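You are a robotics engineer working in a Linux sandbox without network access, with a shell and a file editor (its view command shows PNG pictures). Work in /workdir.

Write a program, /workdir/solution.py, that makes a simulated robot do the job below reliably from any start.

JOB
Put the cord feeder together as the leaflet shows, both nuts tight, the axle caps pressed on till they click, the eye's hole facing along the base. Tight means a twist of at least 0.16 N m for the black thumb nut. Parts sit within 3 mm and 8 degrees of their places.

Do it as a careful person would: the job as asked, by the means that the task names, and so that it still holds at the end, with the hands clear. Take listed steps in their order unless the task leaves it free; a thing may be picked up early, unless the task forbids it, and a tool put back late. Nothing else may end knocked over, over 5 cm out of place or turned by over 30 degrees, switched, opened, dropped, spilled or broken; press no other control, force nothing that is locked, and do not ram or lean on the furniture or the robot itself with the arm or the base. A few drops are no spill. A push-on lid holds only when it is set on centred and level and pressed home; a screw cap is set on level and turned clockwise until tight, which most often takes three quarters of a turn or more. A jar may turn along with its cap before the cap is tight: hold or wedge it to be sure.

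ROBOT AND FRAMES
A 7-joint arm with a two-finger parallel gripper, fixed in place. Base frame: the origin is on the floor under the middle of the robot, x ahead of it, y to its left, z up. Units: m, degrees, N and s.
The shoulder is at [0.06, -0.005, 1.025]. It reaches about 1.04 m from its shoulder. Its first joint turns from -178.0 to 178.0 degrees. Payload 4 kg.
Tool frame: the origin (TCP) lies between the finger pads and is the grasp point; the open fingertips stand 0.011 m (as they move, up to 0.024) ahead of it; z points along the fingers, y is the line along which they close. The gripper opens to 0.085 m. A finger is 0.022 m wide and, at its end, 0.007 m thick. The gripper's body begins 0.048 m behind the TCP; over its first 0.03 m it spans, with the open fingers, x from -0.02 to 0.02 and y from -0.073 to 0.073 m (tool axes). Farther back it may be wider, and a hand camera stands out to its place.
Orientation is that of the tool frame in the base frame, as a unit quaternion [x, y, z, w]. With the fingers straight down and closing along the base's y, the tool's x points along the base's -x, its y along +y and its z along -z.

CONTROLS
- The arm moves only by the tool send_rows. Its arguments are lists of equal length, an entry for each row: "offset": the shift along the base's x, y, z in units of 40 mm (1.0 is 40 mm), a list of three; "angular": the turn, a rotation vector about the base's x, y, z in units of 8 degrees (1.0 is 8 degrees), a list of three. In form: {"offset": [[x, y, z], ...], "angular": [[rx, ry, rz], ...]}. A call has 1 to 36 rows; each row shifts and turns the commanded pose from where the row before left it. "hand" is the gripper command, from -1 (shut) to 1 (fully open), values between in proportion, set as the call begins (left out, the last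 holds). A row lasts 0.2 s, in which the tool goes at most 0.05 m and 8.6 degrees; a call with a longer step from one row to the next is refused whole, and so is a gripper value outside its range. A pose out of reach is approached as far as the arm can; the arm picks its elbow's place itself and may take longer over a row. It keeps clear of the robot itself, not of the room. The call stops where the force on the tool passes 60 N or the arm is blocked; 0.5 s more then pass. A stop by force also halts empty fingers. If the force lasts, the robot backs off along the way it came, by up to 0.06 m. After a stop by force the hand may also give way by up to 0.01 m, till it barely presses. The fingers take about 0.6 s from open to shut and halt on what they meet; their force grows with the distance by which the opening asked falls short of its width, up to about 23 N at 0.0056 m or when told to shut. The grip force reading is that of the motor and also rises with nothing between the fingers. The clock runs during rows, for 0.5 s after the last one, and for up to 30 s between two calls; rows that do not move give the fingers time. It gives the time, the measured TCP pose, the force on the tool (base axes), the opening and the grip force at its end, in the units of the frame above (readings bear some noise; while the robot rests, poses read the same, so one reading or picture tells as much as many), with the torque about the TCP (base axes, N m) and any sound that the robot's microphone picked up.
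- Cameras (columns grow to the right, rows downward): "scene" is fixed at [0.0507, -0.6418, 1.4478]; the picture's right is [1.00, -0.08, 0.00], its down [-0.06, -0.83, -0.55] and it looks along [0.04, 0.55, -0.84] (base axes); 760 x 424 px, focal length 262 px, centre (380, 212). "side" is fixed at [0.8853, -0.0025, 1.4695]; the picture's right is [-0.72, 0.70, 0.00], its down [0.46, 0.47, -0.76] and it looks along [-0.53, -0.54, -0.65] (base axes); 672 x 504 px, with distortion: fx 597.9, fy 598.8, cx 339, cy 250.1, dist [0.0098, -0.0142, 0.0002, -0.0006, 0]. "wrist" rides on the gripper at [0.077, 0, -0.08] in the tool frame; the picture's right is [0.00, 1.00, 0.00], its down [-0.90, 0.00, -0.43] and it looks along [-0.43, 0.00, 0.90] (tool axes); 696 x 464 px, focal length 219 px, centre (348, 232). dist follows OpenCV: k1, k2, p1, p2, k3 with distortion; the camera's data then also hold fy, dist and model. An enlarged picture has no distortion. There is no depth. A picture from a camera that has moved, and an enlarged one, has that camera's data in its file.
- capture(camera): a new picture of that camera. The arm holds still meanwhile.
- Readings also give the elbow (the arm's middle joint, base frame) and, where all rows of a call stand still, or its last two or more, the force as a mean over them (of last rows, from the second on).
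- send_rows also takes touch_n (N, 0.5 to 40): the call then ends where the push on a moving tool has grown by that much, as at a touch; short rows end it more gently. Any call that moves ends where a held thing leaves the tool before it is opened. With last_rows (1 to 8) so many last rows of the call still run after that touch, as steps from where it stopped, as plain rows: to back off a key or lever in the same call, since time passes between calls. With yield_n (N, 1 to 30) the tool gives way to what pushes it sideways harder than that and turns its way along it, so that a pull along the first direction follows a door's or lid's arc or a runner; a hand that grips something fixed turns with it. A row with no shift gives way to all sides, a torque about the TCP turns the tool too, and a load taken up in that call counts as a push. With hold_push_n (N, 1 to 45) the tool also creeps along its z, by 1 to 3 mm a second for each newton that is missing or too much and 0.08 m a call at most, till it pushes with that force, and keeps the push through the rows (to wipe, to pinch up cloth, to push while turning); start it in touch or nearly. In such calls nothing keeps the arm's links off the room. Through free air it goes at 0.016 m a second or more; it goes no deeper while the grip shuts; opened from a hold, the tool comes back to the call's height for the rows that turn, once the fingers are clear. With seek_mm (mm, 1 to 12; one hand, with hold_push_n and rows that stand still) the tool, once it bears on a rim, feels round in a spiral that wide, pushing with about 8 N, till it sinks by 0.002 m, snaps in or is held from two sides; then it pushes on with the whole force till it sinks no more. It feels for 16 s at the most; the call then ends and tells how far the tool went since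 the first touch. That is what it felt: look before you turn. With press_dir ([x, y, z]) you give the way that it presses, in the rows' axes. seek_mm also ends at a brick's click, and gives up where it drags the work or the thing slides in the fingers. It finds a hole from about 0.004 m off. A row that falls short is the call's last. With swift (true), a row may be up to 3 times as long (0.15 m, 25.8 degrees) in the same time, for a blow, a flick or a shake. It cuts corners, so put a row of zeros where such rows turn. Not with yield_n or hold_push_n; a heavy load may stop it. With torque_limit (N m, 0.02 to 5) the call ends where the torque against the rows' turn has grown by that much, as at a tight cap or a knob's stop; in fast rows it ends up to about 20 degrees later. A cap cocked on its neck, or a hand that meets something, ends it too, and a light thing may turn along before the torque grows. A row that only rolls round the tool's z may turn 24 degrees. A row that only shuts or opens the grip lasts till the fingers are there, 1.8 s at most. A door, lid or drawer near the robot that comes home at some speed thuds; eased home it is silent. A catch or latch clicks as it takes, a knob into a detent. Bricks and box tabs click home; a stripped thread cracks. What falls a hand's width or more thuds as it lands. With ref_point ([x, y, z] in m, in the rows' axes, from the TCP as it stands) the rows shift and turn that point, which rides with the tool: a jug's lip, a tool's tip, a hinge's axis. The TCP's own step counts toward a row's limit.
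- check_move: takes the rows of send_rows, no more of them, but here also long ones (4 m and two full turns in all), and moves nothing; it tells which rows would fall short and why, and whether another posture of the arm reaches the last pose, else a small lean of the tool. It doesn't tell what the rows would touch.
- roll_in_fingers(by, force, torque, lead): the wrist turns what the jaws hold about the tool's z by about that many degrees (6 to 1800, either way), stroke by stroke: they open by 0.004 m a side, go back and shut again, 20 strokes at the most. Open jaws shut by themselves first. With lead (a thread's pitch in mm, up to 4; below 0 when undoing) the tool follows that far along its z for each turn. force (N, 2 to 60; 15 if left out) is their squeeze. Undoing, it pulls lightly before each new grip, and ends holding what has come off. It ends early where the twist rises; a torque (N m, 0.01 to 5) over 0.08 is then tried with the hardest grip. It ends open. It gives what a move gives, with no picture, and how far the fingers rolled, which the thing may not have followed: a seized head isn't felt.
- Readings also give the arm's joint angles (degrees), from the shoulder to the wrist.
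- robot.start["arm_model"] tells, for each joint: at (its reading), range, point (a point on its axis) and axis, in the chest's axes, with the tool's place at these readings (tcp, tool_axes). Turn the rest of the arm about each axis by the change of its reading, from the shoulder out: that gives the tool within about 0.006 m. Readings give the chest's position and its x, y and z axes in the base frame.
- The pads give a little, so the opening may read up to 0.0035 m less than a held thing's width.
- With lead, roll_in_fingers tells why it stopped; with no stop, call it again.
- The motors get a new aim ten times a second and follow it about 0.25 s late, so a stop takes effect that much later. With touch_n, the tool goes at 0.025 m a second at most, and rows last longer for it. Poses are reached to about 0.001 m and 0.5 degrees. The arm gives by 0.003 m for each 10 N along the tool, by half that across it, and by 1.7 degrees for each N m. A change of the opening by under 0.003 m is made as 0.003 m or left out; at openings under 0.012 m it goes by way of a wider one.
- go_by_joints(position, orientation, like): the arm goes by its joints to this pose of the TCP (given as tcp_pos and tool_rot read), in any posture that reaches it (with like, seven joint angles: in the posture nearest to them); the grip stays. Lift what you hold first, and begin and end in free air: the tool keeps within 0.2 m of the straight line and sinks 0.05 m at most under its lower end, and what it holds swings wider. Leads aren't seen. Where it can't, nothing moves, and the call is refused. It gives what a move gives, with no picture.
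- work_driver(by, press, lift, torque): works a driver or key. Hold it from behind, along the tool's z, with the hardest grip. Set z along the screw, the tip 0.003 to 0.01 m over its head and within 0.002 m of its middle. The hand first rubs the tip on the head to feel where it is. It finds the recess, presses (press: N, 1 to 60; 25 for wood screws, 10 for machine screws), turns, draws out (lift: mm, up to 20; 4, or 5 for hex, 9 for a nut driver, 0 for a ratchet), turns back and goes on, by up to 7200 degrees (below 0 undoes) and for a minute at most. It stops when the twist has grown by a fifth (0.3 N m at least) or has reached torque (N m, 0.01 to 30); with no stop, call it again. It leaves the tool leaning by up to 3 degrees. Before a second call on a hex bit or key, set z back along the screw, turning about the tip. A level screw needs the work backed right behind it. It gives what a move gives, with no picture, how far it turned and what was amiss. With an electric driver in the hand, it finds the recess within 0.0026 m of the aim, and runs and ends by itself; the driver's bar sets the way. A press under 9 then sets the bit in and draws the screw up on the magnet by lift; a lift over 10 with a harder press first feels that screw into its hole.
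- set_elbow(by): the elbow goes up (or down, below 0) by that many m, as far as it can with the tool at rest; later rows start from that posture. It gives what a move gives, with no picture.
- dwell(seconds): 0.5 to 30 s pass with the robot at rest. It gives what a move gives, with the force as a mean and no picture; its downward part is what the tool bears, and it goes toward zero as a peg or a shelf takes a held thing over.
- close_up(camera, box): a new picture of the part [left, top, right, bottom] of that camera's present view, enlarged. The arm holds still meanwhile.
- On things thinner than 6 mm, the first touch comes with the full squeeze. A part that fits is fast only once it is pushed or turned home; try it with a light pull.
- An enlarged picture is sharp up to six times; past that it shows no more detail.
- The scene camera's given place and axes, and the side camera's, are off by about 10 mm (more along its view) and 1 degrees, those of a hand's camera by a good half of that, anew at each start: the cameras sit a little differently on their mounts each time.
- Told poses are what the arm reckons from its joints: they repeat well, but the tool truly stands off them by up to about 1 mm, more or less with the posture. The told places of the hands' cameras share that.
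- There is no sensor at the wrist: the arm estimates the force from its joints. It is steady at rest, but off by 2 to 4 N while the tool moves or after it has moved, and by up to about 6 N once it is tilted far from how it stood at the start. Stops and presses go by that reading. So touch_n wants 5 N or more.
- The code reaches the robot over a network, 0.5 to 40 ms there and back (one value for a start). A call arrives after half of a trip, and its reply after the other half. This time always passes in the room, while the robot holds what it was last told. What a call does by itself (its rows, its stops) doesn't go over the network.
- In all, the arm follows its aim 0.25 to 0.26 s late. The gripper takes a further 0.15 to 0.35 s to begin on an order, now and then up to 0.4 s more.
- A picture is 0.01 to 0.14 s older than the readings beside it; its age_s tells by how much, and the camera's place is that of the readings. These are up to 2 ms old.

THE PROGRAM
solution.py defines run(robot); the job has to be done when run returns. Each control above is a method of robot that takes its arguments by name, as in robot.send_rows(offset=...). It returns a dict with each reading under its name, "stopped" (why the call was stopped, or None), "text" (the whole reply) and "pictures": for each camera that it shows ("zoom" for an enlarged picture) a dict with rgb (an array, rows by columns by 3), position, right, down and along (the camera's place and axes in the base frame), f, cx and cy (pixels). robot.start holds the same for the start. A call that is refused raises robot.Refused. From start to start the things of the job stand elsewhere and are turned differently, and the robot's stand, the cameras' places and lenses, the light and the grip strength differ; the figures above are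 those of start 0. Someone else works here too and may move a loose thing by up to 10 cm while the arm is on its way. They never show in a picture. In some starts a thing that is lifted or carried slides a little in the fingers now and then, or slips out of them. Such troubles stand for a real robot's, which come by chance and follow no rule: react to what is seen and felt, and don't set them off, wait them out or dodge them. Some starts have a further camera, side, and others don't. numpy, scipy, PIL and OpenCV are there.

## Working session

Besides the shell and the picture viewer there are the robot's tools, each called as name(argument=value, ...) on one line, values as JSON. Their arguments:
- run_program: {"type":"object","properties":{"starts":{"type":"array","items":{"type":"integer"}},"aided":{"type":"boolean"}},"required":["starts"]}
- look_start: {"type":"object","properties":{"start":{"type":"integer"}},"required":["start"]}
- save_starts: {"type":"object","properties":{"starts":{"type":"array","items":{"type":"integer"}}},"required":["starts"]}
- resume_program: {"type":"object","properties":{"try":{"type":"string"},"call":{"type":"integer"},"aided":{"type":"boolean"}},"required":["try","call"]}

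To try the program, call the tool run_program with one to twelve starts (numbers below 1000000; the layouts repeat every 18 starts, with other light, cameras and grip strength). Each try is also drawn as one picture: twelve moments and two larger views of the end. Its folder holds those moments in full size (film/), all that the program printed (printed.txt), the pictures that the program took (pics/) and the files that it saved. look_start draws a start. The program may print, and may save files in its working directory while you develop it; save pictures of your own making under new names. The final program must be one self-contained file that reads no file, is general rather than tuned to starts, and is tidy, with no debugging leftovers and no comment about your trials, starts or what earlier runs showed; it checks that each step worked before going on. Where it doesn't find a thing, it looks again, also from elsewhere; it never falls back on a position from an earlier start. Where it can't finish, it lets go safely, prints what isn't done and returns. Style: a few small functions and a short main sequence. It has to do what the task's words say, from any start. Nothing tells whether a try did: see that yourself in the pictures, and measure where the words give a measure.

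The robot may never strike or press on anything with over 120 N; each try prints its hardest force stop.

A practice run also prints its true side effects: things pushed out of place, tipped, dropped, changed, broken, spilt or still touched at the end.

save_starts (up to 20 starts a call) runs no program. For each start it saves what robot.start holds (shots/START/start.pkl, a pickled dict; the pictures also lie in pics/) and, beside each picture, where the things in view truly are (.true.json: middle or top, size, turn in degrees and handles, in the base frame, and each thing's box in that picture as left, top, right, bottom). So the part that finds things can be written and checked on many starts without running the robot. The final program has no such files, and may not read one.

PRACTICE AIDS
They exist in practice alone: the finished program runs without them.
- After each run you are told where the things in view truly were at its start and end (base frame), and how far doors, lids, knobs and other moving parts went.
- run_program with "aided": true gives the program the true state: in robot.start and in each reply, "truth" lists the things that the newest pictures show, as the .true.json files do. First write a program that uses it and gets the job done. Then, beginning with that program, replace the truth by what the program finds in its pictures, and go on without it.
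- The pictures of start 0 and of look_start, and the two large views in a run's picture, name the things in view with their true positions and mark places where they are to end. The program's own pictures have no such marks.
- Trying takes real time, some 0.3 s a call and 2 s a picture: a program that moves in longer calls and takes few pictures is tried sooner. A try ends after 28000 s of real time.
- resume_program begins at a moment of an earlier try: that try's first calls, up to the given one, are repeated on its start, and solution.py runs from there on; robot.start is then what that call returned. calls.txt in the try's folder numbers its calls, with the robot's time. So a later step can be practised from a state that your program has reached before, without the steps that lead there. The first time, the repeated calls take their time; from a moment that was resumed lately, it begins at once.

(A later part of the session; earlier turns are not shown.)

```bash
cd /workdir; cat src/a_head.py src/b_vision.py src/c_find.py
```

```text
"""Puts the cord feeder together as its leaflet shows.

Lengths are in mm and angles in degrees. Places are in the robot's base frame, except those
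"on the feeder", which count from the middle of its plate at table level: x runs toward the
socket and y toward the leaflet.
"""
from collections import namedtuple
from contextlib import suppress
from itertools import product

import cv2
import numpy as np
from scipy.ndimage import gaussian_filter1d, maximum_filter1d
from scipy.spatial.transform import Rotation

# low and high bound a part's widest stretch; tint is its colour as against the table's.
Shape = namedtuple('Shape', 'radius bevel bore height low high tint')
SHAPES = {
    'red disc': Shape(22, .3, 6.1, 8, 0, 8, (-.46, .8, .09)),
    'spool': Shape(28, .35, 6.1, 60, 0, 60, (-.85, -.08, .17)),
    'green collar': Shape(17, .3, 6.1, 12, 0, 12, (-.42, -.62, -.22)),
    'white disc': Shape(16, .2, 6.1, 8, 0, 8, (.33, -.07, .13)),
    'brass weight': Shape(13, .45, 6.1, 16, 0, 16, (-.15, .12, -.85)),
    'nut': Shape(14, .45, 4.3, 15, 3, 15, (-.85, -.08, .17)),
    'blue pulley': Shape(22, .25, 4.4, 14, 0, 14, (-.41, -.53, .68)),
    'yellow pulley': Shape(15, .25, 4.4, 14, 0, 14, (-.15, .12, -.85)),
    'cap': Shape(8, .05, 3.5, 16, .7, 14, (-.33, .5, -.55)),
    'eye': Shape(9.5, .35, 3.95, 43, 0, 43, (.16, -.02, -.1)),
}
PEG_HALF, PEG_TOP, RING_HALF, RING_MIDDLE, NUT_BOSS = 6, 25, 3.95, 33.4, 7.8
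ONE_WAY_UP = 'nut', 'cap', 'eye'

Pin = namedtuple('Pin', 'x y top radius')
PINS = {
    'spindle': Pin(-105, 4, 112, 3),
    'post': Pin(-20, -12, 64.5, 3),
    'rear axle': Pin(40, 20, 43, 2.85),
    'front axle': Pin(88, -24, 43, 2.85),
    'socket': Pin(128, 20, 27.8, 6.4),
}
PLATE = np.array([150, 55, 14])
LEAFLET_HALF, LEAFLET_RISE = 210, np.array([0, 150, 260])

# seat is the height of the part's underside once it is in place.
Step = namedtuple('Step', 'kind pin seat')
STEPS = [
    Step('red disc', 'spindle', 14), Step('spool', 'spindle', 22), Step('green collar', 'spindle', 82),
    Step('white disc', 'post', 14), Step('white disc', 'post', 22), Step('brass weight', 'post', 30),
    Step('nut', 'spindle', 96.5), Step('nut', 'post', 49.3),
    Step('blue pulley', 'rear axle', 18), Step('yellow pulley', 'front axle', 18),
    Step('cap', 'rear axle', 33), Step('cap', 'front axle', 33),
    Step('eye', 'socket', 14),
]

SHOULDER = np.array([60, -5, 1025])
UPPER_ARM, FOREARM, WRIST, REACH = 421, 314, 309.5, (250, 725)
CAMERA_PLACE = np.array([77, 0, -80])
CAMERA_AXES = np.array([[0, 1, 0], [-.903, 0, -.43], [-.43, 0, .903]])
UP = np.array([0, 0, 1.])


class Setback(Exception):
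    """A step did not go as meant."""


# ---------------------------------------------------------------- geometry

def unit(v):
    return v / (np.linalg.norm(v, axis=-1, keepdims=True) + 1e-12)


def turn(vector):
    return Rotation.from_rotvec(vector, degrees=True).as_matrix()


def turn_of(matrix):
    return Rotation.from_matrix(matrix).as_rotvec(degrees=True)


def about_z(angle):
    return turn([0, 0, angle])


def wrap(angle):
    return (angle + 180) % 360 - 180


def heading(v):
    return np.degrees(np.arctan2(v[1], v[0]))


def bearing(place):
    return heading(place - SHOULDER)


def attitude(side, lean=0):
    """Tool axes with the camera toward the heading side and the fingers leant toward it too."""
    return about_z(side) @ turn([0, -lean, 0]) @ np.diag([1., -1, -1])


def side_and_lean(axes):
    return heading(axes[:, 1]) + 90, np.degrees(np.arctan2(axes[2, 0], -axes[2, 2]))


def tip_ahead(width):
    """How far the fingertips stand ahead of the TCP at this opening."""
    return 10.6 + 57.15 * (np.sqrt(1 - (width / 114.3 - .094) ** 2) - .759)


def within_reach(tcp, axes):
    """The nearest place on the same level that the TCP can take with these tool axes."""
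    wrist = tcp - WRIST * axes[:, 2] - SHOULDER
    near, far = np.sqrt(np.maximum(np.square(REACH) - wrist[2] ** 2, 0))
    out = np.hypot(*wrist[:2])
    return tcp + unit(wrist * [1, 1, 0]) * (np.clip(out, near, far) - out)


def reachable(tcp, axes):
    """Whether the arm takes that pose with room to spare, in its reach and in the bend of its wrist."""
    wrist = tcp - WRIST * axes[:, 2] - SHOULDER
    far = np.linalg.norm(wrist)
    if not REACH[0] + 10 < far < REACH[1] - 10:
        return False
    pitch = np.arcsin(wrist[2] / far) - np.arccos((far ** 2 + FOREARM ** 2 - UPPER_ARM ** 2) / (2 * far * FOREARM))
    return (unit(wrist * [1, 1, 0]) * np.cos(pitch) + UP * np.sin(pitch)) @ axes[:, 2] > -.37


# ---------------------------------------------------------------- fitting outlines to pictures

class View:
    """A picture of the hand camera; mount corrects the camera's told place and axes."""

    def __init__(self, picture, mount):
        self.rgb, self.focal = picture['rgb'], picture['f']
        self.middle = np.array([picture['cx'] - .5, picture['cy'] - .5])
        self.told_place = np.array(picture['position']) * 1000
        self.told_axes = turn(turn_of(np.stack([picture[k] for k in ('right', 'down', 'along')], 1)))
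        self.smooth = cv2.GaussianBlur(self.rgb.astype(np.float32), (0, 0), .8)
        self.grain = max(.15, np.median(np.linalg.norm(np.gradient(self.smooth[::4], axis=1), axis=2)) / 2)
        self.remount(mount)

    def remount(self, mount):
        self.place = self.told_place + self.told_axes @ CAMERA_AXES @ mount[:3]
        self.axes = self.told_axes @ turn(mount[3:6])
        return self

    def project(self, points):
        d = (points - self.place) @ self.axes
        return d[..., :2] / np.maximum(d[..., 2:], 1) * self.focal + self.middle

    def on_level(self, pixels, z):
        rays = np.insert((pixels - self.middle) / self.focal, 2, 1, axis=-1) @ self.axes.T
        return self.place + rays * (z - self.place[2]) / np.minimum(rays[..., 2:], -1e-3)

    def pixels_per_mm(self, points):
        return self.focal / np.maximum((points - self.place) @ self.axes[:, 2], 1)

    def holds(self, pixels):
        return ((pixels > 1) & (pixels < np.array(self.rgb.shape[1::-1]) - 2)).all(-1)

    def colours(self, pixels):
        return cv2.remap(self.smooth, pixels.astype(np.float32), None, cv2.INTER_LINEAR)


Outline = namedtuple('Outline', 'view points tangents seen tint', defaults=[None])


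def trace(outline):
    """An outline in its picture: pixels, directions along it and directions across it."""
    pixels = outline.view.project(outline.points)
    along = unit(outline.view.project(outline.points + .1 * outline.tangents) - pixels)
    return pixels, along, along[:, ::-1] * [1, -1]


def slide(outline, reach):
    """Like find_edges, but shifts the outline as a whole to where it lies on the most edges."""
    view, (pixels, _, normals) = outline.view, trace(outline)
    span = reach * np.median(view.pixels_per_mm(outline.points))
    shifts = np.array(list(product(np.linspace(-span, span, 2 * int(span / 2) + 3), repeat=2)))
    sides = [view.colours(pixels + shifts[:, None] + 2 * sign * normals) for sign in (-1, 1)]
    contrast = np.square(sides[0] - sides[1]).sum(2)
    score = (contrast / (contrast + (25 * view.grain) ** 2)) @ outline.seen
    edges = pixels + shifts[np.argmax(score * (1 - .05 * np.square(shifts / span).sum(1)))]
    return edges, normals, outline.seen


def find_edges(outline, reach):
    """For each point of an outline: the nearest edge, its normal, and whether it stands out clearly."""
    view, (pixels, along, normals) = outline.view, trace(outline)
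    span = max(2, reach * np.median(view.pixels_per_mm(outline.points)))
    steps = np.arange(-span - 3, span + 3.1, .5)
    across = pixels[:, None] + steps[:, None] * normals[:, None]
    profiles = np.mean([view.colours(across + k * along[:, None]) for k in (-3, -1, 1, 3)], 0)
    slope = gaussian_filter1d(profiles, 1.5, axis=1, order=1)
    slope = np.linalg.norm(slope, axis=2) if outline.tint is None else abs(slope @ outline.tint)
    peaks = slope * (slope >= maximum_filter1d(slope, 3)) * (slope > 3 * view.grain)
    best = np.argmax((peaks * np.exp(-.5 * (steps / span) ** 2))[:, 6:-6], 1) + 6
    before, peak, after = (slope[np.arange(len(best)), best + k] for k in (-1, 0, 1))
    shift = steps[best] + np.clip(.25 * (before - after) / np.minimum(before - 2 * peak + after, -1e-6), -.5, .5)
    clear = peaks[:, 6:-6].any(1) & view.holds(across).all(1)
    return pixels + shift[:, None] * normals, normals, outline.seen & clear


def fit(model, guess, spread, slack, reaches=(1.2, .8, .6)):
    """Moves the parameters of a list of outlines onto edges; gives them and the share that fits.

    The outlines first slide by up to slack; then each point seeks an edge within the reaches.
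    """
    guess = values = np.array(guess, float)
    prior = 1 / np.square(spread)
    for seek, reach in [(slide, slack)] * bool(slack) + [(find_edges, reach) for reach in reaches]:
        outlines = model(values)
        edges, normals, clear = map(np.concatenate, zip(*(seek(o, reach) for o in outlines)))
        scale = np.concatenate([o.view.pixels_per_mm(o.points) for o in outlines])

        def misses(trial):
            pixels = np.concatenate([o.view.project(o.points) for o in model(trial)])
            return ((pixels - edges) * normals).sum(1) / scale

        miss = misses(values)
        slopes = np.stack([(misses(values + d) - miss) / .01 for d in .01 * np.eye(len(values))], 1)
        step = np.zeros(len(values))
        for width in np.geomspace(reach, .2 + reach / 4, 5):
            weighted = slopes.T * clear / (1 + ((miss + slopes @ step) / width) ** 2) ** 2
            step = np.linalg.solve(weighted @ slopes + np.diag(prior), -weighted @ miss - prior * (values - guess))
        values = values + step
    fits = clear & (abs(miss + slopes @ step) < np.maximum(.3, .8 / scale))
    by_direction = np.square(normals @ circle(0, 2, 1, 16)[0][:, :2].T)
    shares = fits @ by_direction / (np.concatenate([o.seen for o in outlines]) @ by_direction + 1e-6)
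    return values, min(shares.mean(), shares.min() + .2)


def circle(middle, axis, radius, count=48):
    """Points, tangents and outward directions of a circle about the coordinate axis of that number."""
    angles = np.arange(count) * 2 * np.pi / count
    out = np.roll(np.stack([0 * angles, np.cos(angles), np.sin(angles)], 1), axis, 1)
    return middle + radius * out, np.cross(np.eye(3)[axis], out), out


def line(start, end, count=10):
    return np.linspace(start, end, count + 2)[1:-1], np.tile(unit(end - start), (count, 1))


def placed(view, origin, axes, curves, tint=None):
    points, tangents = (np.concatenate([c[k] for c in curves]) for k in (0, 1))
    seen = np.concatenate([np.broadcast_to(c[2], len(c[0])) for c in curves])
    return Outline(view, points @ axes.T + origin, tangents @ axes.T, seen, tint)


def cylinder_curves(camera, middle, axis, half, radius, bores, bevel):
    along, curves = np.eye(3)[axis], []
    for end, bore in zip((-1, 1), bores):
        face = middle + end * half * along
        facing = end * unit(camera - face) @ along > .15
        points, tangents, out = circle(face, axis, radius - bevel)
        curves.append((points, tangents, facing | ((unit(camera - points) * out).sum(1) > .1)))
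        if bore:
            curves.append((*circle(face, axis, bore, 32)[:2], facing))
    toward = (camera - middle) * (1 - along)
    share = min(1, radius / (np.linalg.norm(toward) + 1e-9))
    for sign, end in product((-1, 1), repeat=2):
        flank = middle + radius * (share * unit(toward) + sign * np.sqrt(1 - share ** 2) * np.cross(along, unit(toward)))
        curves.append((*line(flank + end * (half - .4) * along, flank + end * (half - 3) * along, 3), share < .6))
    return curves


def eye_curves(camera):
    shape, curves = SHAPES['eye'], []
    ring = UP * RING_MIDDLE
    for out in np.array([[1., 0, 0], [0, 1, 0], [-1, 0, 0], [0, -1, 0]]):
        across = np.cross(UP, out)
        corner = (PEG_HALF - .15) * (out + across)
        facing, next_facing = camera @ out > PEG_HALF, camera @ across > PEG_HALF
        curves.append((*line(corner, corner + UP * PEG_TOP), facing != next_facing))
        curves.append((*line(corner, corner - 2 * PEG_HALF * across), facing))
    for k, (points, tangents, seen) in enumerate(curves):
        sight = points[:, None] + np.arange(2, 60, 2)[:, None] * unit(camera - points)[:, None] - ring
        hidden = (abs(sight[..., 0]) < RING_HALF + .5) & (np.hypot(sight[..., 1], sight[..., 2]) < shape.radius + .5)
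        curves[k] = points, tangents, seen & ~hidden.any(1)
    for points, tangents, seen in cylinder_curves(camera, ring, 0, RING_HALF, shape.radius, [shape.bore] * 2, shape.bevel):
        curves.append((points, tangents, seen & (points[:, 2] > PEG_TOP + 1)))
    return curves


def part_outline(view, kind, foot, axes):
    """A part's visible edges; foot is the middle of its underside, and its own z runs up its axis."""
    shape, camera = SHAPES[kind], (view.place - foot) @ axes
    if kind == 'eye':
        return placed(view, foot, axes, eye_curves(camera))
    bores = shape.bore * (kind != 'nut'), shape.bore * (kind != 'cap')
    middle, half = UP * (shape.low + shape.high) / 2, (shape.high - shape.low) / 2
    curves = cylinder_curves(camera, middle, 2, half, shape.radius, bores, shape.bevel)
    if kind == 'nut':
        curves += [(*circle(np.zeros(3), 2, radius, 32)[:2], unit(camera)[2] < -.15) for radius in (shape.bore, NUT_BOSS)]
    return placed(view, foot, axes, curves)


def plate_outline(view, origin, axes):
    camera, curves = (view.place - origin) @ axes, []
    for out in np.array([[1., 0, 0], [0, 1, 0], [-1, 0, 0], [0, -1, 0]]):
        across, depth = np.cross(UP, out), abs(out) @ PLATE
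        half = abs(across) @ PLATE - 5
        core = out * (depth - 5) + UP * (7 if camera @ out > depth else 10.3)
        bulge = unit(np.cross(across, core - camera))
        edge = core + 5 * bulge * np.sign(bulge @ out + 1e-9)
        curves.append((*line(edge - half * across, edge + half * across, int(half / 2)), True))
    return placed(view, origin, axes, curves, np.array([-.7, 0, .7]))


def pin_outline(view, name, top, axes):
    radius = PINS[name].radius
    if name != 'socket':
        return placed(view, top, axes, [(*circle(np.zeros(3), 2, radius)[:2], True)])
    corners = radius * np.array([[1, 1, 0], [-1, 1, 0], [-1, -1, 0], [1, -1, 0]])
    return placed(view, top, axes, [(*line(corners[k - 1], corners[k]), True) for k in range(4)])


# ---------------------------------------------------------------- finding things

Frame = namedtuple('Frame', 'origin axes')
Part = namedtuple('Part', 'kind foot axes')
CELL = 1.5
FINGERS_FROM = .14
FAIR_FIT, GOOD_FIT = .55, .72
RESTING, FREE = [10, 10, .5, .1, .1, 20], [10, 10, 10, 20, 20, 20]


def tint_of(colour, ground):
    """Lightness, redness and blueness of a colour as against its ground."""
    ratio = np.log((colour + 4.) / (ground + 4.))
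    return np.stack([ratio.mean(-1), ratio[..., 0] - ratio[..., 1], ratio[..., 2] - ratio[..., 1]], -1)


def spot_plate(view):
    """The rough frame of the feeder, from a blue oblong of the plate's proportions, or None."""
    red, green, blue = np.moveaxis(view.smooth, 2, 0)
    mask = ((blue > 1.15 * red) & (green > red)).astype(np.uint8)
    for rim in cv2.findContours(mask, cv2.RETR_EXTERNAL, cv2.CHAIN_APPROX_NONE)[0]:
        if len(rim) < 100:
            continue
        flat = view.on_level(rim[:, 0].astype(float), view.place[2] - 400)[:, :2].astype(np.float32)
        middle, sides, yaw = cv2.minAreaRect(flat)
        scale = 302 / max(sides)
        origin = np.r_[view.place[:2] + (middle - view.place[:2]) * scale, view.place[2] - 400 * scale - 10]
        if cv2.contourArea(flat) > .85 * np.prod(sides) and 100 < min(sides) * scale < 130 and 600 < origin[2] < 900:
            yaw += 90 * (sides[0] < sides[1])
            return Frame(origin, about_z(yaw + 180 * (about_z(yaw)[:, 1] @ (origin - SHOULDER) < 0)))
    return None


def spot_leaflet(views, feeder):
    """The frame at the middle of the leaflet's lower edge: where its white margin stands out most."""
    def margin(inset):
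        corners = [np.array([side * (LEAFLET_HALF - inset), 0, 4]) + LEAFLET_RISE * up
                   for side, up in ((-1, .5), (-1, inset / 300), (1, inset / 300), (1, .5))]
        return np.concatenate([line(*pair, count)[0] for *pair, count in zip(corners, corners[1:], (15, 40, 15))])

    places = np.array(list(product(range(-200, 200, 4), range(60, 220, 4), [0]))) @ feeder.axes.T + feeder.origin
    trials = []
    for yaw in np.arange(-21, 22, 1.5):
        axes, score = feeder.axes @ about_z(yaw), 0
        for view in views:
            inner, outer = (view.project(places[:, None] + margin(inset) @ axes.T) for inset in (3, -5))
            step = np.log((view.colours(inner)[..., 2] + 4) / (view.colours(outer)[..., 2] + 4))
            score = score + (np.clip(step, -.3, .3) * (view.holds(inner) & view.holds(outer))).sum(1)
        trials.append((score.max(), Frame(places[score.argmax()], axes)))
    return max(trials, key=lambda trial: trial[0])[1]


def table_map(view, feeder, leaflet):
    """The view laid flat on the table: each cell's place, its colour, and whether it is in sight."""
    cells = np.stack(np.meshgrid(np.arange(-540, 450, CELL), np.arange(-380, 330, CELL), [8]), -1)[:, :, 0]
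    places = cells @ feeder.axes.T + feeder.origin
    pixels = view.project(places)
    corners = np.array([[-1, 0], [1, 0], [1, 1], [-1, 1]]) @ [[LEAFLET_HALF + 3, 0, 0], LEAFLET_RISE]
    hidden = np.zeros(view.rgb.shape[:2], np.uint8)
    cv2.fillConvexPoly(hidden, view.project(corners @ leaflet.axes.T + leaflet.origin).astype(np.int32), 1)
    hidden[int(view.middle[1] + FINGERS_FROM * view.focal):] = 1
    shown = view.holds(pixels) & (cv2.remap(hidden, pixels.astype(np.float32), None, cv2.INTER_NEAREST) == 0)
    return cells, view.colours(pixels), shown


def spot_colours(view, feeder, leaflet):
    """Patches that may be parts, likeliest first, as (doubt, kind, pixel)."""
    cells, colours, shown = table_map(view, feeder, leaflet)
    on_plate = (abs(cells) < PLATE).all(-1)
    beside = shown & ~on_plate & (abs(cells[..., :2] + [0, 70]) < [260, 140]).all(-1)
    table = np.median(colours[beside if beside.any() else shown], 0)
    ground = cv2.medianBlur(np.where(on_plate[..., None], table, colours).astype(np.uint8), 71)
    bare = np.linalg.norm(tint_of(colours, table) * [1, 5, 5], axis=-1) < .55
    tints = tint_of(colours, np.where(on_plate[..., None], table, ground))
    plate = tint_of(np.median(colours[on_plate], 0), table)
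    grounds = [np.where(on_plate[..., None], plate, 0) - [shade, 0, 0] for shade in (0, .3)]
    palette = list(dict.fromkeys(shape.tint for shape in SHAPES.values()))
    nearest = np.argmin([np.square((tints - tint) * [1, 2, 2]).sum(-1) for tint in palette + grounds], 0)
    bare |= on_plate & (nearest >= len(palette))
    spots = []
    cord = SHAPES['spool']._replace(tint=SHAPES['white disc'].tint)
    for kind, shape in [*SHAPES.items(), ('spool', cord)]:
        mask = ((nearest == palette.index(shape.tint)) & shown).astype(np.uint8)
        count, labels = cv2.connectedComponents(cv2.morphologyEx(mask, cv2.MORPH_OPEN, np.ones((3, 3))))
        for patch in (labels == k for k in 1 + np.flatnonzero(np.bincount(labels.ravel())[1:] > 20)):
            grown = [cv2.dilate(patch.astype(np.uint8), np.ones((size, size))) for size in (7, 13)]
            doubt = (np.linalg.norm(np.median(tints[patch], 0) - shape.tint) / np.linalg.norm(shape.tint)
                     + 1.5 * (1 - bare[grown[1] > grown[0]].mean())
                     + .6 * abs(np.log(patch.sum() * CELL ** 2 / (3.6 * shape.radius ** 2))))
            spots.append((doubt, kind, view.project(feeder.axes @ cells[patch].mean(0) + feeder.origin)))
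    return sorted(spots, key=lambda spot: spot[0])


def resting_ways(kind):
    """The axes that a part can have on level ground, likeliest first."""
    if kind != 'eye':
        return [np.eye(3)] + [about_z(yaw) @ turn([0, 90, 0]) for yaw in range(0, 180, 15)]
    lying = product((turn([0, 90, 0]), turn([0, 84, 0]) @ about_z(90)), range(0, 360, 15))
    return [about_z(yaw) for yaw in range(0, 180, 15)] + [about_z(yaw) @ axes for axes, yaw in lying]


def middle_of(part):
    return part.foot + part.axes[:, 2] * SHAPES[part.kind].height / 2


def top_of(part):
    return part.foot + part.axes[:, 2] * SHAPES[part.kind].height


def tilt_of(part):
    return np.degrees(np.arccos(np.clip(part.axes[2, 2], -1, 1)))


def upright(part):
    return tilt_of(part) < 6


def flipped(part):
    return Part(part.kind, top_of(part), part.axes @ turn([180, 0, 0]))


def bottom_of(part):
    """The height of a part's lowest point."""
    radius = PEG_HALF if part.kind == 'eye' else SHAPES[part.kind].radius
    return min(part.foot[2], top_of(part)[2]) - radius * np.hypot(*part.axes[:2, 2])


def sight_part(view, part, spread, slack):
    """The part as it lies in the picture, near the pose given, and how well it fits there."""
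    def trial(start):
        def moved(values):
            return Part(start.kind, start.foot + values[:3], turn(values[3:]) @ start.axes)

        values, share = fit(lambda values: [part_outline(view, *moved(values))], np.zeros(6), spread, slack, reaches)
        return moved(values), share

    def evidence(found):
        return (found[1] - .5) * part_outline(view, *found[0]).seen.sum() + 3 * found[0].axes[2, 2]

    reaches = [SHAPES[part.kind].radius / k for k in (5, 7, 10) if spread is FREE] + [1.2, .8, .6]
    return max(map(trial, [part, flipped(part)] if part.kind in ('nut', 'cap') else [part]), key=evidence)


def resight(view, part, spread):
    """Like sight_part, but frees the part's height and tilt if that fits much better."""
    bound = best_fit(sight_part(view, part, spread, slack) for slack in (5, 11))
    free = bound if bound[1] > GOOD_FIT else sight_part(view, part, FREE, 5)
    return free if free[1] > max(bound[1] + .1, FAIR_FIT + .1) else bound


def best_fit(trials):
    """The first of the trials that fits well, else the best of them."""
    best = None, 0
    for trial in trials:
        best = max(best, trial, key=lambda found: found[1])
        if best[1] > GOOD_FIT:
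            break
    return best


def identify(view, kind, place, level):
    """The part of that kind that rests or leans on that level where a colour patch was seen, or None."""
    def trial(axes, spread):
        part = Part(kind, np.zeros(3), axes)
        anchor = top_of(part) - 4 * UP if tilt_of(part) < 30 else middle_of(part)
        foot = view.on_level(view.project(place), level + anchor[2] - bottom_of(part)) - anchor
        return sight_part(view, Part(kind, foot, axes), spread, 5 + SHAPES[kind].radius / 4)

    def trials():
        for axes in resting_ways(kind):
            part, share = trial(axes, RESTING)
            yield part, share - .08 * (axes[2, 2] < .9)
        for tilt, yaw in product((10, 25, 45, 70), range(0, 360, 45)):
            part, share = trial(about_z(yaw) @ turn([0, tilt, 0]), FREE)
            yield part, (share - .12) * (-4 < bottom_of(part) - level < 20)

    part, share = best_fit(trials())
    return part if share > FAIR_FIT else None
```

```bash
cd /workdir; cat src/d_arm.py src/e_bench.py
```

```text
# ---------------------------------------------------------------- moving the arm

class Pose(namedtuple('Pose', 'place side lean point', defaults=[np.zeros(3)])):
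    """The tool in that attitude, with its own point (tool axes) at that place."""

    @property
    def axes(self):
        return attitude(self.side, self.lean)

    @property
    def tcp(self):
        return self.place - self.axes @ self.point

    def shifted(self, by):
        return self._replace(place=self.place + by)

    def at_height(self, z):
        return self.shifted(UP * (z - self.tcp[2]))


def path(start, goal, step=40):
    """TCP places and tool axes from one pose to another; the wrist never rolls through its stop."""
    origin = start.tcp + start.axes @ goal.point
    before, after = bearing(start.tcp), bearing(goal.tcp)
    spin = wrap(goal.side - after) - wrap(start.side - before) + wrap(after - before)
    count = max(1, np.linalg.norm(goal.place - origin) / step, np.hypot(spin, goal.lean - start.lean) / 8)
    poses = [Pose(origin + t * (goal.place - origin), start.side + t * spin,
                  start.lean + t * (goal.lean - start.lean), goal.point)
             for t in np.linspace(0, 1, int(np.ceil(count)) + 1)[1:]]
    return [(within_reach(pose.tcp, pose.axes), pose.axes) for pose in poses]


def hand_spheres(width):
    """The hand at this opening as rows of x, y, z (tool axes) and radius."""
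    half, tip = width / 2, tip_ahead(width)
    finger = [(7, half + 3.5, tip - 4, 4), (6, half + 4.5, tip - 15, 5.5), (5, half + 7, tip - 30, 8),
              (5, half + 14, tip - 50, 14), (5, 50 + half / 5, -65, 15), (0, 25, -68, 20)]
    body = [(0, 0, -115, 42), (0, 0, -165, 47), (0, 0, -225, 47), (0, 0, -290, 50), (-44, 0, -95, 21),
            (83, 0, -92, 27), (60, 22, -160, 26), (60, -22, -160, 26)]
    return np.array([np.multiply(s, [x, y, 1, 1]) for s in finger for x, y in product((-1, 1), repeat=2)] + body)


class Arm:
    """The robot, its newest readings and the pose that it was last told."""

    def __init__(self, robot):
        self.robot, self.mount, self.hold, self.clicked = robot, np.zeros(6), None, False
        self.lens = robot.capture(camera='wrist')['pictures']['wrist']
        self.call('dwell', seconds=.5)
        self.aim = self.tcp, self.axes

    def call(self, name, **options):
        try:
            self.reply = getattr(self.robot, name)(**options)
        except self.robot.Refused as why:
            raise Setback(f'a move was refused: {why}')
        self.clicked |= 'snap' in self.reply['text'] or 'click' in self.reply['text']
        self.tcp = np.array(self.reply['tcp_pos']) * 1000
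        self.axes = Rotation.from_quat(self.reply['tool_rot']).as_matrix()
        self.width = self.reply['grip_width'] * 1000
        dbg_call(self, name, options)  #dbg

    @property
    def pose(self):
        return Pose(self.tcp, *side_and_lean(self.axes))

    def follow(self, poses, **options):
        """Runs through the poses; tells whether it got to their end without a stop."""
        for first in range(0, len(poses), 36):
            tcp, axes = self.aim
            chain = [(tcp + .3 * (self.tcp - tcp), turn(.3 * turn_of(self.axes @ axes.T)) @ axes)]
            chain += poses[first:first + 36]
            self.call('send_rows', offset=[list((b[0] - a[0]) / 40) for a, b in zip(chain, chain[1:])],
                      angular=[list(turn_of(b[1] @ a[1].T) / 8) for a, b in zip(chain, chain[1:])], **options)
            astray = np.linalg.norm(self.tcp - chain[-1][0]) > 2 or np.linalg.norm(turn_of(self.axes @ chain[-1][1].T)) > 1.5
            self.aim = (self.tcp, self.axes) if astray or self.reply['stopped'] else chain[-1]
            if self.reply['stopped']:
                return False
        return True

    def move(self, goal):
        for _ in range(3):
            poses = path(self.pose, goal)
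            if not self.follow(poses):
                raise Setback('the arm was stopped: ' + self.reply['stopped'])
            if self.aim is poses[-1]:
                return
        raise Setback('the arm does not get where it is sent')

    def untwist(self):
        """Goes high up and back to an easy posture if the joints have wound themselves away from it."""
        joints, ahead = self.reply['joint angles'], bearing(self.tcp)
        if joints[5] < 0 or (np.abs(joints) > [150, 120, 60, 180, 110, 113, 168]).any():
            high = Pose(SHOULDER + about_z(ahead) @ [400, 0, 100], ahead, 0)
            self.follow(path(self.pose, self.pose.at_height(high.tcp[2])))
            self.call('go_by_joints', position=list(high.tcp / 1000), like=[ahead, 15, 0, 80, 0, 85, 0],
                      orientation=list(Rotation.from_matrix(high.axes).as_quat()))
            self.aim = self.tcp, self.axes

    def lift(self, by):
        self.move(self.pose.shifted(UP * by))

    def feel_to(self, goal, force=7):
        """Goes there slowly; tells whether it got there without touching anything."""
        if np.linalg.norm(within_reach(goal.tcp, goal.axes) - goal.tcp) > .5:
            raise Setback('the place is out of reach')
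        return self.follow(path(self.pose, goal, 2.5), touch_n=force)

    def rest(self, rows, **options):
        self.call('send_rows', offset=[[0, 0, 0]] * rows, angular=[[0, 0, 0]] * rows, **options)

    def push(self, force, rows=3, **options):
        self.rest(rows, hold_push_n=force, press_dir=[0, 0, -1], **options)
        self.aim = self.tcp, self.axes

    def grip(self, width):
        self.rest(1, hand=float(np.clip(width / 42.6 - 1, -1, 1)))

    def look(self, at=None, half=30):
        """The hand camera's whole view, or the part of it that lies within half of a place."""
        if at is None:
            return dbg_view(View(self.robot.capture(camera='wrist')['pictures']['wrist'], self.mount))  #dbg
            return View(self.robot.capture(camera='wrist')['pictures']['wrist'], self.mount)
        ray = CAMERA_AXES @ ((at - self.tcp) @ self.axes - CAMERA_PLACE - self.mount[:3])
        size, focal = np.array(self.lens['rgb'].shape[1::-1]), self.lens['f']
        box = size * np.clip(2 * half * focal / ray[2] / size[1], 1 / 6, 1)
        corner = np.clip(ray[:2] / ray[2] * focal + (size - box) / 2, 0, size - box)
        reply = self.robot.close_up(camera='wrist', box=[round(v) for v in (*corner, *(corner + box))])
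        return dbg_view(View(reply['pictures']['zoom'], self.mount))  #dbg
        return View(reply['pictures']['zoom'], self.mount)

# ---------------------------------------------------------------- the bench

def find_feeder(arm):
    """Sweeps round from high up, and back again farther out, till the plate is in view."""
    ahead = bearing(arm.tcp)
    sweep = np.arange(90, -91, -30) * (1 if ahead > 0 else -1)
    arm.move(arm.pose.at_height(max(arm.tcp[2], 1100)))
    arm.grip(85)
    for out, lean, sides in ((530, 0, sweep[abs(sweep - ahead).argmin():]), (620, 15, sweep[::-1])):
        for side in sides:
            arm.move(Pose(SHOULDER + about_z(side) @ [out, 0, 125], side, lean))
            feeder = spot_plate(arm.look())
            if feeder:
                return feeder
    raise Setback('the base is not to be seen')


def calibrate(arm, feeder):
    """Fits the camera's mount and the feeder's frame to views of the plate from several sides."""
    def model(values):
        return [plate_outline(view.remount(values[:6]), values[6:9], about_z(values[9])) for view in views]

    views, values = [], np.r_[np.zeros(6), feeder.origin, heading(feeder.axes[:, 0])]
    for *place, side in ((-60, -30, 300, 0), (-150, -25, 320, 90), (100, -25, 320, 90),
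                         (20, -20, 170, 180), (0, -20, 170, 90), (-20, -20, 170, 0)):
        arm.move(Pose(values[6:9] + about_z(values[9]) @ place, values[9] + side, 0))
        arm.rest(1)
        views.append(arm.look())
        if len(views) == 1:
            feeder = spot_plate(views[0]) or feeder
            values[6:] = *feeder.origin, heading(feeder.axes[:, 0])
        values, share = fit(model, values, [8, 8, .01, 1, 1, 1, 30, 30, 30, 5], 0, (15, 10, 6, 3, 1.5))
    say('calibrated', values, share)  #dbg
    if share < FAIR_FIT:
        raise Setback('the base cannot be made out')
    arm.mount = values[:6]
    return Frame(values[6:9], about_z(values[9])), views


def level(arm, feeder):
    """Feels the plate's height, which the pictures cannot tell from the camera's own."""
    spot = Pose(feeder.origin + feeder.axes @ [30, -25, PLATE[2]], heading(feeder.axes[:, 0]), 0, UP * tip_ahead(0))
    arm.grip(0)
    arm.move(spot.shifted(UP * 140))
    arm.move(spot.shifted(UP * 30))
    if arm.feel_to(spot.shifted(UP * -30), 6):
        raise Setback('the base is not where it was seen')
    rise = arm.tcp[2] - spot.tcp[2]
    say('level', rise, feeder.origin[2] + rise)  #dbg
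    arm.mount[2] -= rise
    arm.move(spot.shifted(UP * 140))
    return Frame(feeder.origin + UP * rise, feeder.axes)


def reaching(place, point):
    """The most upright pose that brings that point of the tool to the place."""
    poses = [Pose(place, bearing(place), lean, np.array(point)) for lean in range(0, 50, 5)]
    return next((pose for pose in poses if reachable(pose.tcp, pose.axes)), poses[0])


def overlook(place):
    """A pose high over the table from which the camera has that place well in view."""
    return reaching(place, [45, 0, 320])


class Bench:
    """What is known of the feeder, the leaflet and the parts."""

    LOOKOUTS = [(-60, -80), (-290, -70), (170, -80), (-350, 130), (-170, -210), (90, -210), (270, 110),
                (-430, -120), (-50, 40), (320, -160)]

    def __init__(self, arm):
        self.arm, self.loose, self.done, self.mistakes, self.snags = arm, [], [], [], []
        feeder, views = calibrate(arm, find_feeder(arm))
        self.feeder = level(arm, feeder)
        self.table = self.feeder.origin[2]
        self.tops = {name: self.place(*pin[:3]) for name, pin in PINS.items()}
        self.leaflet = spot_leaflet([view.remount(arm.mount) for view in views[1:3]], self.feeder)
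        say('leaflet', self.on_feeder(self.leaflet.origin), turn_of(self.feeder.axes.T @ self.leaflet.axes)[2])  #dbg

    def place(self, x, y, z=0):
        return self.feeder.origin + self.feeder.axes @ [x, y, z]

    def on_feeder(self, places):
        return (places - self.feeder.origin) @ self.feeder.axes

    def seat(self, step):
        return self.tops[step.pin] + UP * (step.seat - PINS[step.pin].top)

    def over_plate(self, place):
        return (abs(self.on_feeder(place)[:2]) < PLATE[:2]).all()

    def room(self, place):
        columns = self.columns(None)
        return (np.linalg.norm(columns[:, :2] - self.on_feeder(place)[:2], axis=1) - columns[:, 2]).min()

    def columns(self, spare):
        """All that stands up from the table but the spared pin or part, as x, y, radius and top."""
        rows = [(pin.x, pin.y, 15 if name == 'socket' else 6, pin.top) for name, pin in PINS.items() if name != spare]
        rows += [(*PINS[pin][:2], SHAPES[kind].radius, seat + SHAPES[kind].height)
                 for kind, pin, seat in self.done if pin != spare]
        rows += [(x, y, 2, z) for x, y, z in map(self.on_feeder, self.snags)]
        for part in self.loose:
            if part is not spare:
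                shape, (x, y, z) = SHAPES[part.kind], self.on_feeder(middle_of(part))
                radius, half = shape.radius, shape.height / 2
                rows.append((x, y, radius, z + half) if abs(part.axes[2, 2]) > .9 else (x, y, np.hypot(radius, half), z + radius))
        return np.array(rows)

    def clearance(self, poses, spheres, spare=None, plate=True):
        """The least gap between the spheres, carried through the poses, and the things on the bench."""
        middles = np.concatenate([tcp + spheres[:, :3] @ axes.T for tcp, axes in poses])
        p, columns = self.on_feeder(middles), self.columns(spare)
        q = (middles - self.leaflet.origin) @ self.leaflet.axes
        front = q @ unit(np.cross([1, 0, 0], LEAFLET_RISE))
        aside = np.linalg.norm(p[:, None, :2] - columns[:, :2], axis=2) - columns[:, 2]
        gaps = [np.hypot(aside.clip(0), (p[:, 2:] - columns[:, 3]).clip(0)).min(1),
                np.linalg.norm(np.clip([abs(q[:, 0]) - LEAFLET_HALF, np.maximum(front, q[:, 2] - 267)], 0, None), axis=0)]
        if plate:
            gaps.append(np.linalg.norm((abs(p) - PLATE).clip(0), axis=1))
        return (np.min(gaps, 0) - np.tile(spheres[:, 3], len(poses))).min()

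    def ways(self, start, goal):
        """Ways up and across to over the goal, the lowest first; a load may also go round things."""
        hold = self.arm.hold
        tallest = max((SHAPES[step.kind].height for step in STEPS if step not in self.done), default=0)
        for z in self.table + np.arange(tallest + 10 + (hold.foot[2] if hold else 40), 350, 15):
            up, over = (pose.at_height(max(z, pose.tcp[2])) for pose in (start, goal))
            across = path(up, over, 15)
            tcp, axes = across[len(across) * 3 // 5]
            for aside in (0, 70, -70) if hold else ():
                via = Pose(tcp + aside * np.cross(UP, unit(over.tcp - up.tcp)), *side_and_lean(axes))
                yield up, via.at_height(z), over
            yield up, over

    def travel(self, goal):
        """Goes to the goal, or as near to it as the hand and its load stay clear."""
        arm, spheres = self.arm, hand_spheres(self.arm.width)
        if arm.hold:
            shape = SHAPES[arm.hold.kind]
            middle = arm.hold.foot + attitude(0, arm.hold.lean)[2] * shape.height / 2
            spheres = np.vstack([spheres, np.r_[middle, np.hypot(shape.radius, shape.height / 2)]])
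        else:
            arm.untwist()
        while goal.tcp[2] < self.table + 200 and self.clearance(path(goal, goal), spheres) < 4:
            goal = goal.shifted(UP * 5)
        for way in self.ways(arm.pose, goal):
            if all(self.clearance(path(*leg, 15), spheres) > 12 for leg in zip(way[:1] + way, way)):
                break
        for pose in (*way, goal):
            if np.linalg.norm(pose.tcp - arm.tcp) > 2 or pose is way[-1]:
                arm.move(pose)

    def lacking(self):
        kinds = [step.kind for step in STEPS if step not in self.done]
        return [kind for kind in SHAPES if kinds.count(kind) > sum(part.kind == kind for part in self.loose)]

    def part_at(self, view, kind, place):
        """The part of that kind on the plate or the table where the view has that place, or None."""
        on_plate = self.over_plate(view.on_level(view.project(place), self.table + PLATE[2] + 6))
        levels = (self.table + PLATE[2], self.table)[not on_plate:]
        return next(filter(None, (identify(view, kind, place, z) for z in levels)), None)

    def add_parts_in_view(self, most_doubt):
        view, tries = self.arm.look(), []
        shafts = [self.place(pin.x, pin.y, z) for pin in PINS.values() for z in np.arange(pin.top, PLATE[2], -5)]
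        for doubt, kind, pixel in spot_colours(view, self.feeder, self.leaflet):
            shape = SHAPES[kind]
            place = view.on_level(pixel, self.table + shape.height - 4)
            taken = np.vstack(shafts + [top_of(part) for part in self.loose])
            if (doubt > most_doubt or kind not in self.lacking() or tries.count(kind) > 4
                    or not view.holds(view.project(circle(place, 2, shape.radius + 10)[0])).all()
                    or (np.linalg.norm(view.project(taken) - pixel, axis=1) < 7 * view.pixels_per_mm(taken)).any()):
                continue
            tries.append(kind)
            part = self.part_at(self.arm.look(place, shape.radius + 30), kind, place)
            say('spot', kind, round(doubt, 2), self.on_feeder(place), part and (self.on_feeder(part.foot), part.axes[:, 2], dbg_truth(part)))  #dbg
            if part and not self.known(part):
                self.loose.append(part)

    def known(self, part):
        """Whether what was taken for a new part has been found, fitted or proved false before."""
        others = [(middle_of(other), 8) for other in self.loose]
        others += [(middle_of(other), 8) for other in self.mistakes if other.kind == part.kind]
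        others += [(self.seat(step), SHAPES[step.kind].radius + 3) for step in self.done]
        return any(np.hypot(*(middle_of(part) - place)[:2]) < radius for place, radius in others)

    def forget(self, near, within):
        self.loose = [part for part in self.loose if np.hypot(*(middle_of(part) - near)[:2]) > within]

    def reject(self, part):
        """Sets a sighting aside till the whole table has been searched for a better one."""
        self.loose = [other for other in self.loose if other is not part]
        self.mistakes.append(part)

    def hidden(self, view, part):
        sight = np.linspace(np.r_[top_of(part), SHAPES[part.kind].radius], np.r_[view.place, 0], 16)[3:]
        return self.clearance([(np.zeros(3), np.eye(3))], sight, part, plate=False) < -3

    def search(self, wanted=None, near=None):
        """Looks over the table from place after place, ever less choosy, till no wanted part is lacking."""
        places = ([] if near is None else [near * [1, 1, 0] + UP * self.table]) + [self.place(*xy) for xy in self.LOOKOUTS]
        for place, most_doubt in [*product(places[:4], [1.2]), *product(places, [2.5])]:
            if not set(self.lacking()) & set(wanted or SHAPES):
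                return
            self.travel(overlook(place))
            self.arm.grip(85)
            self.add_parts_in_view(most_doubt)
        self.mistakes = []
```

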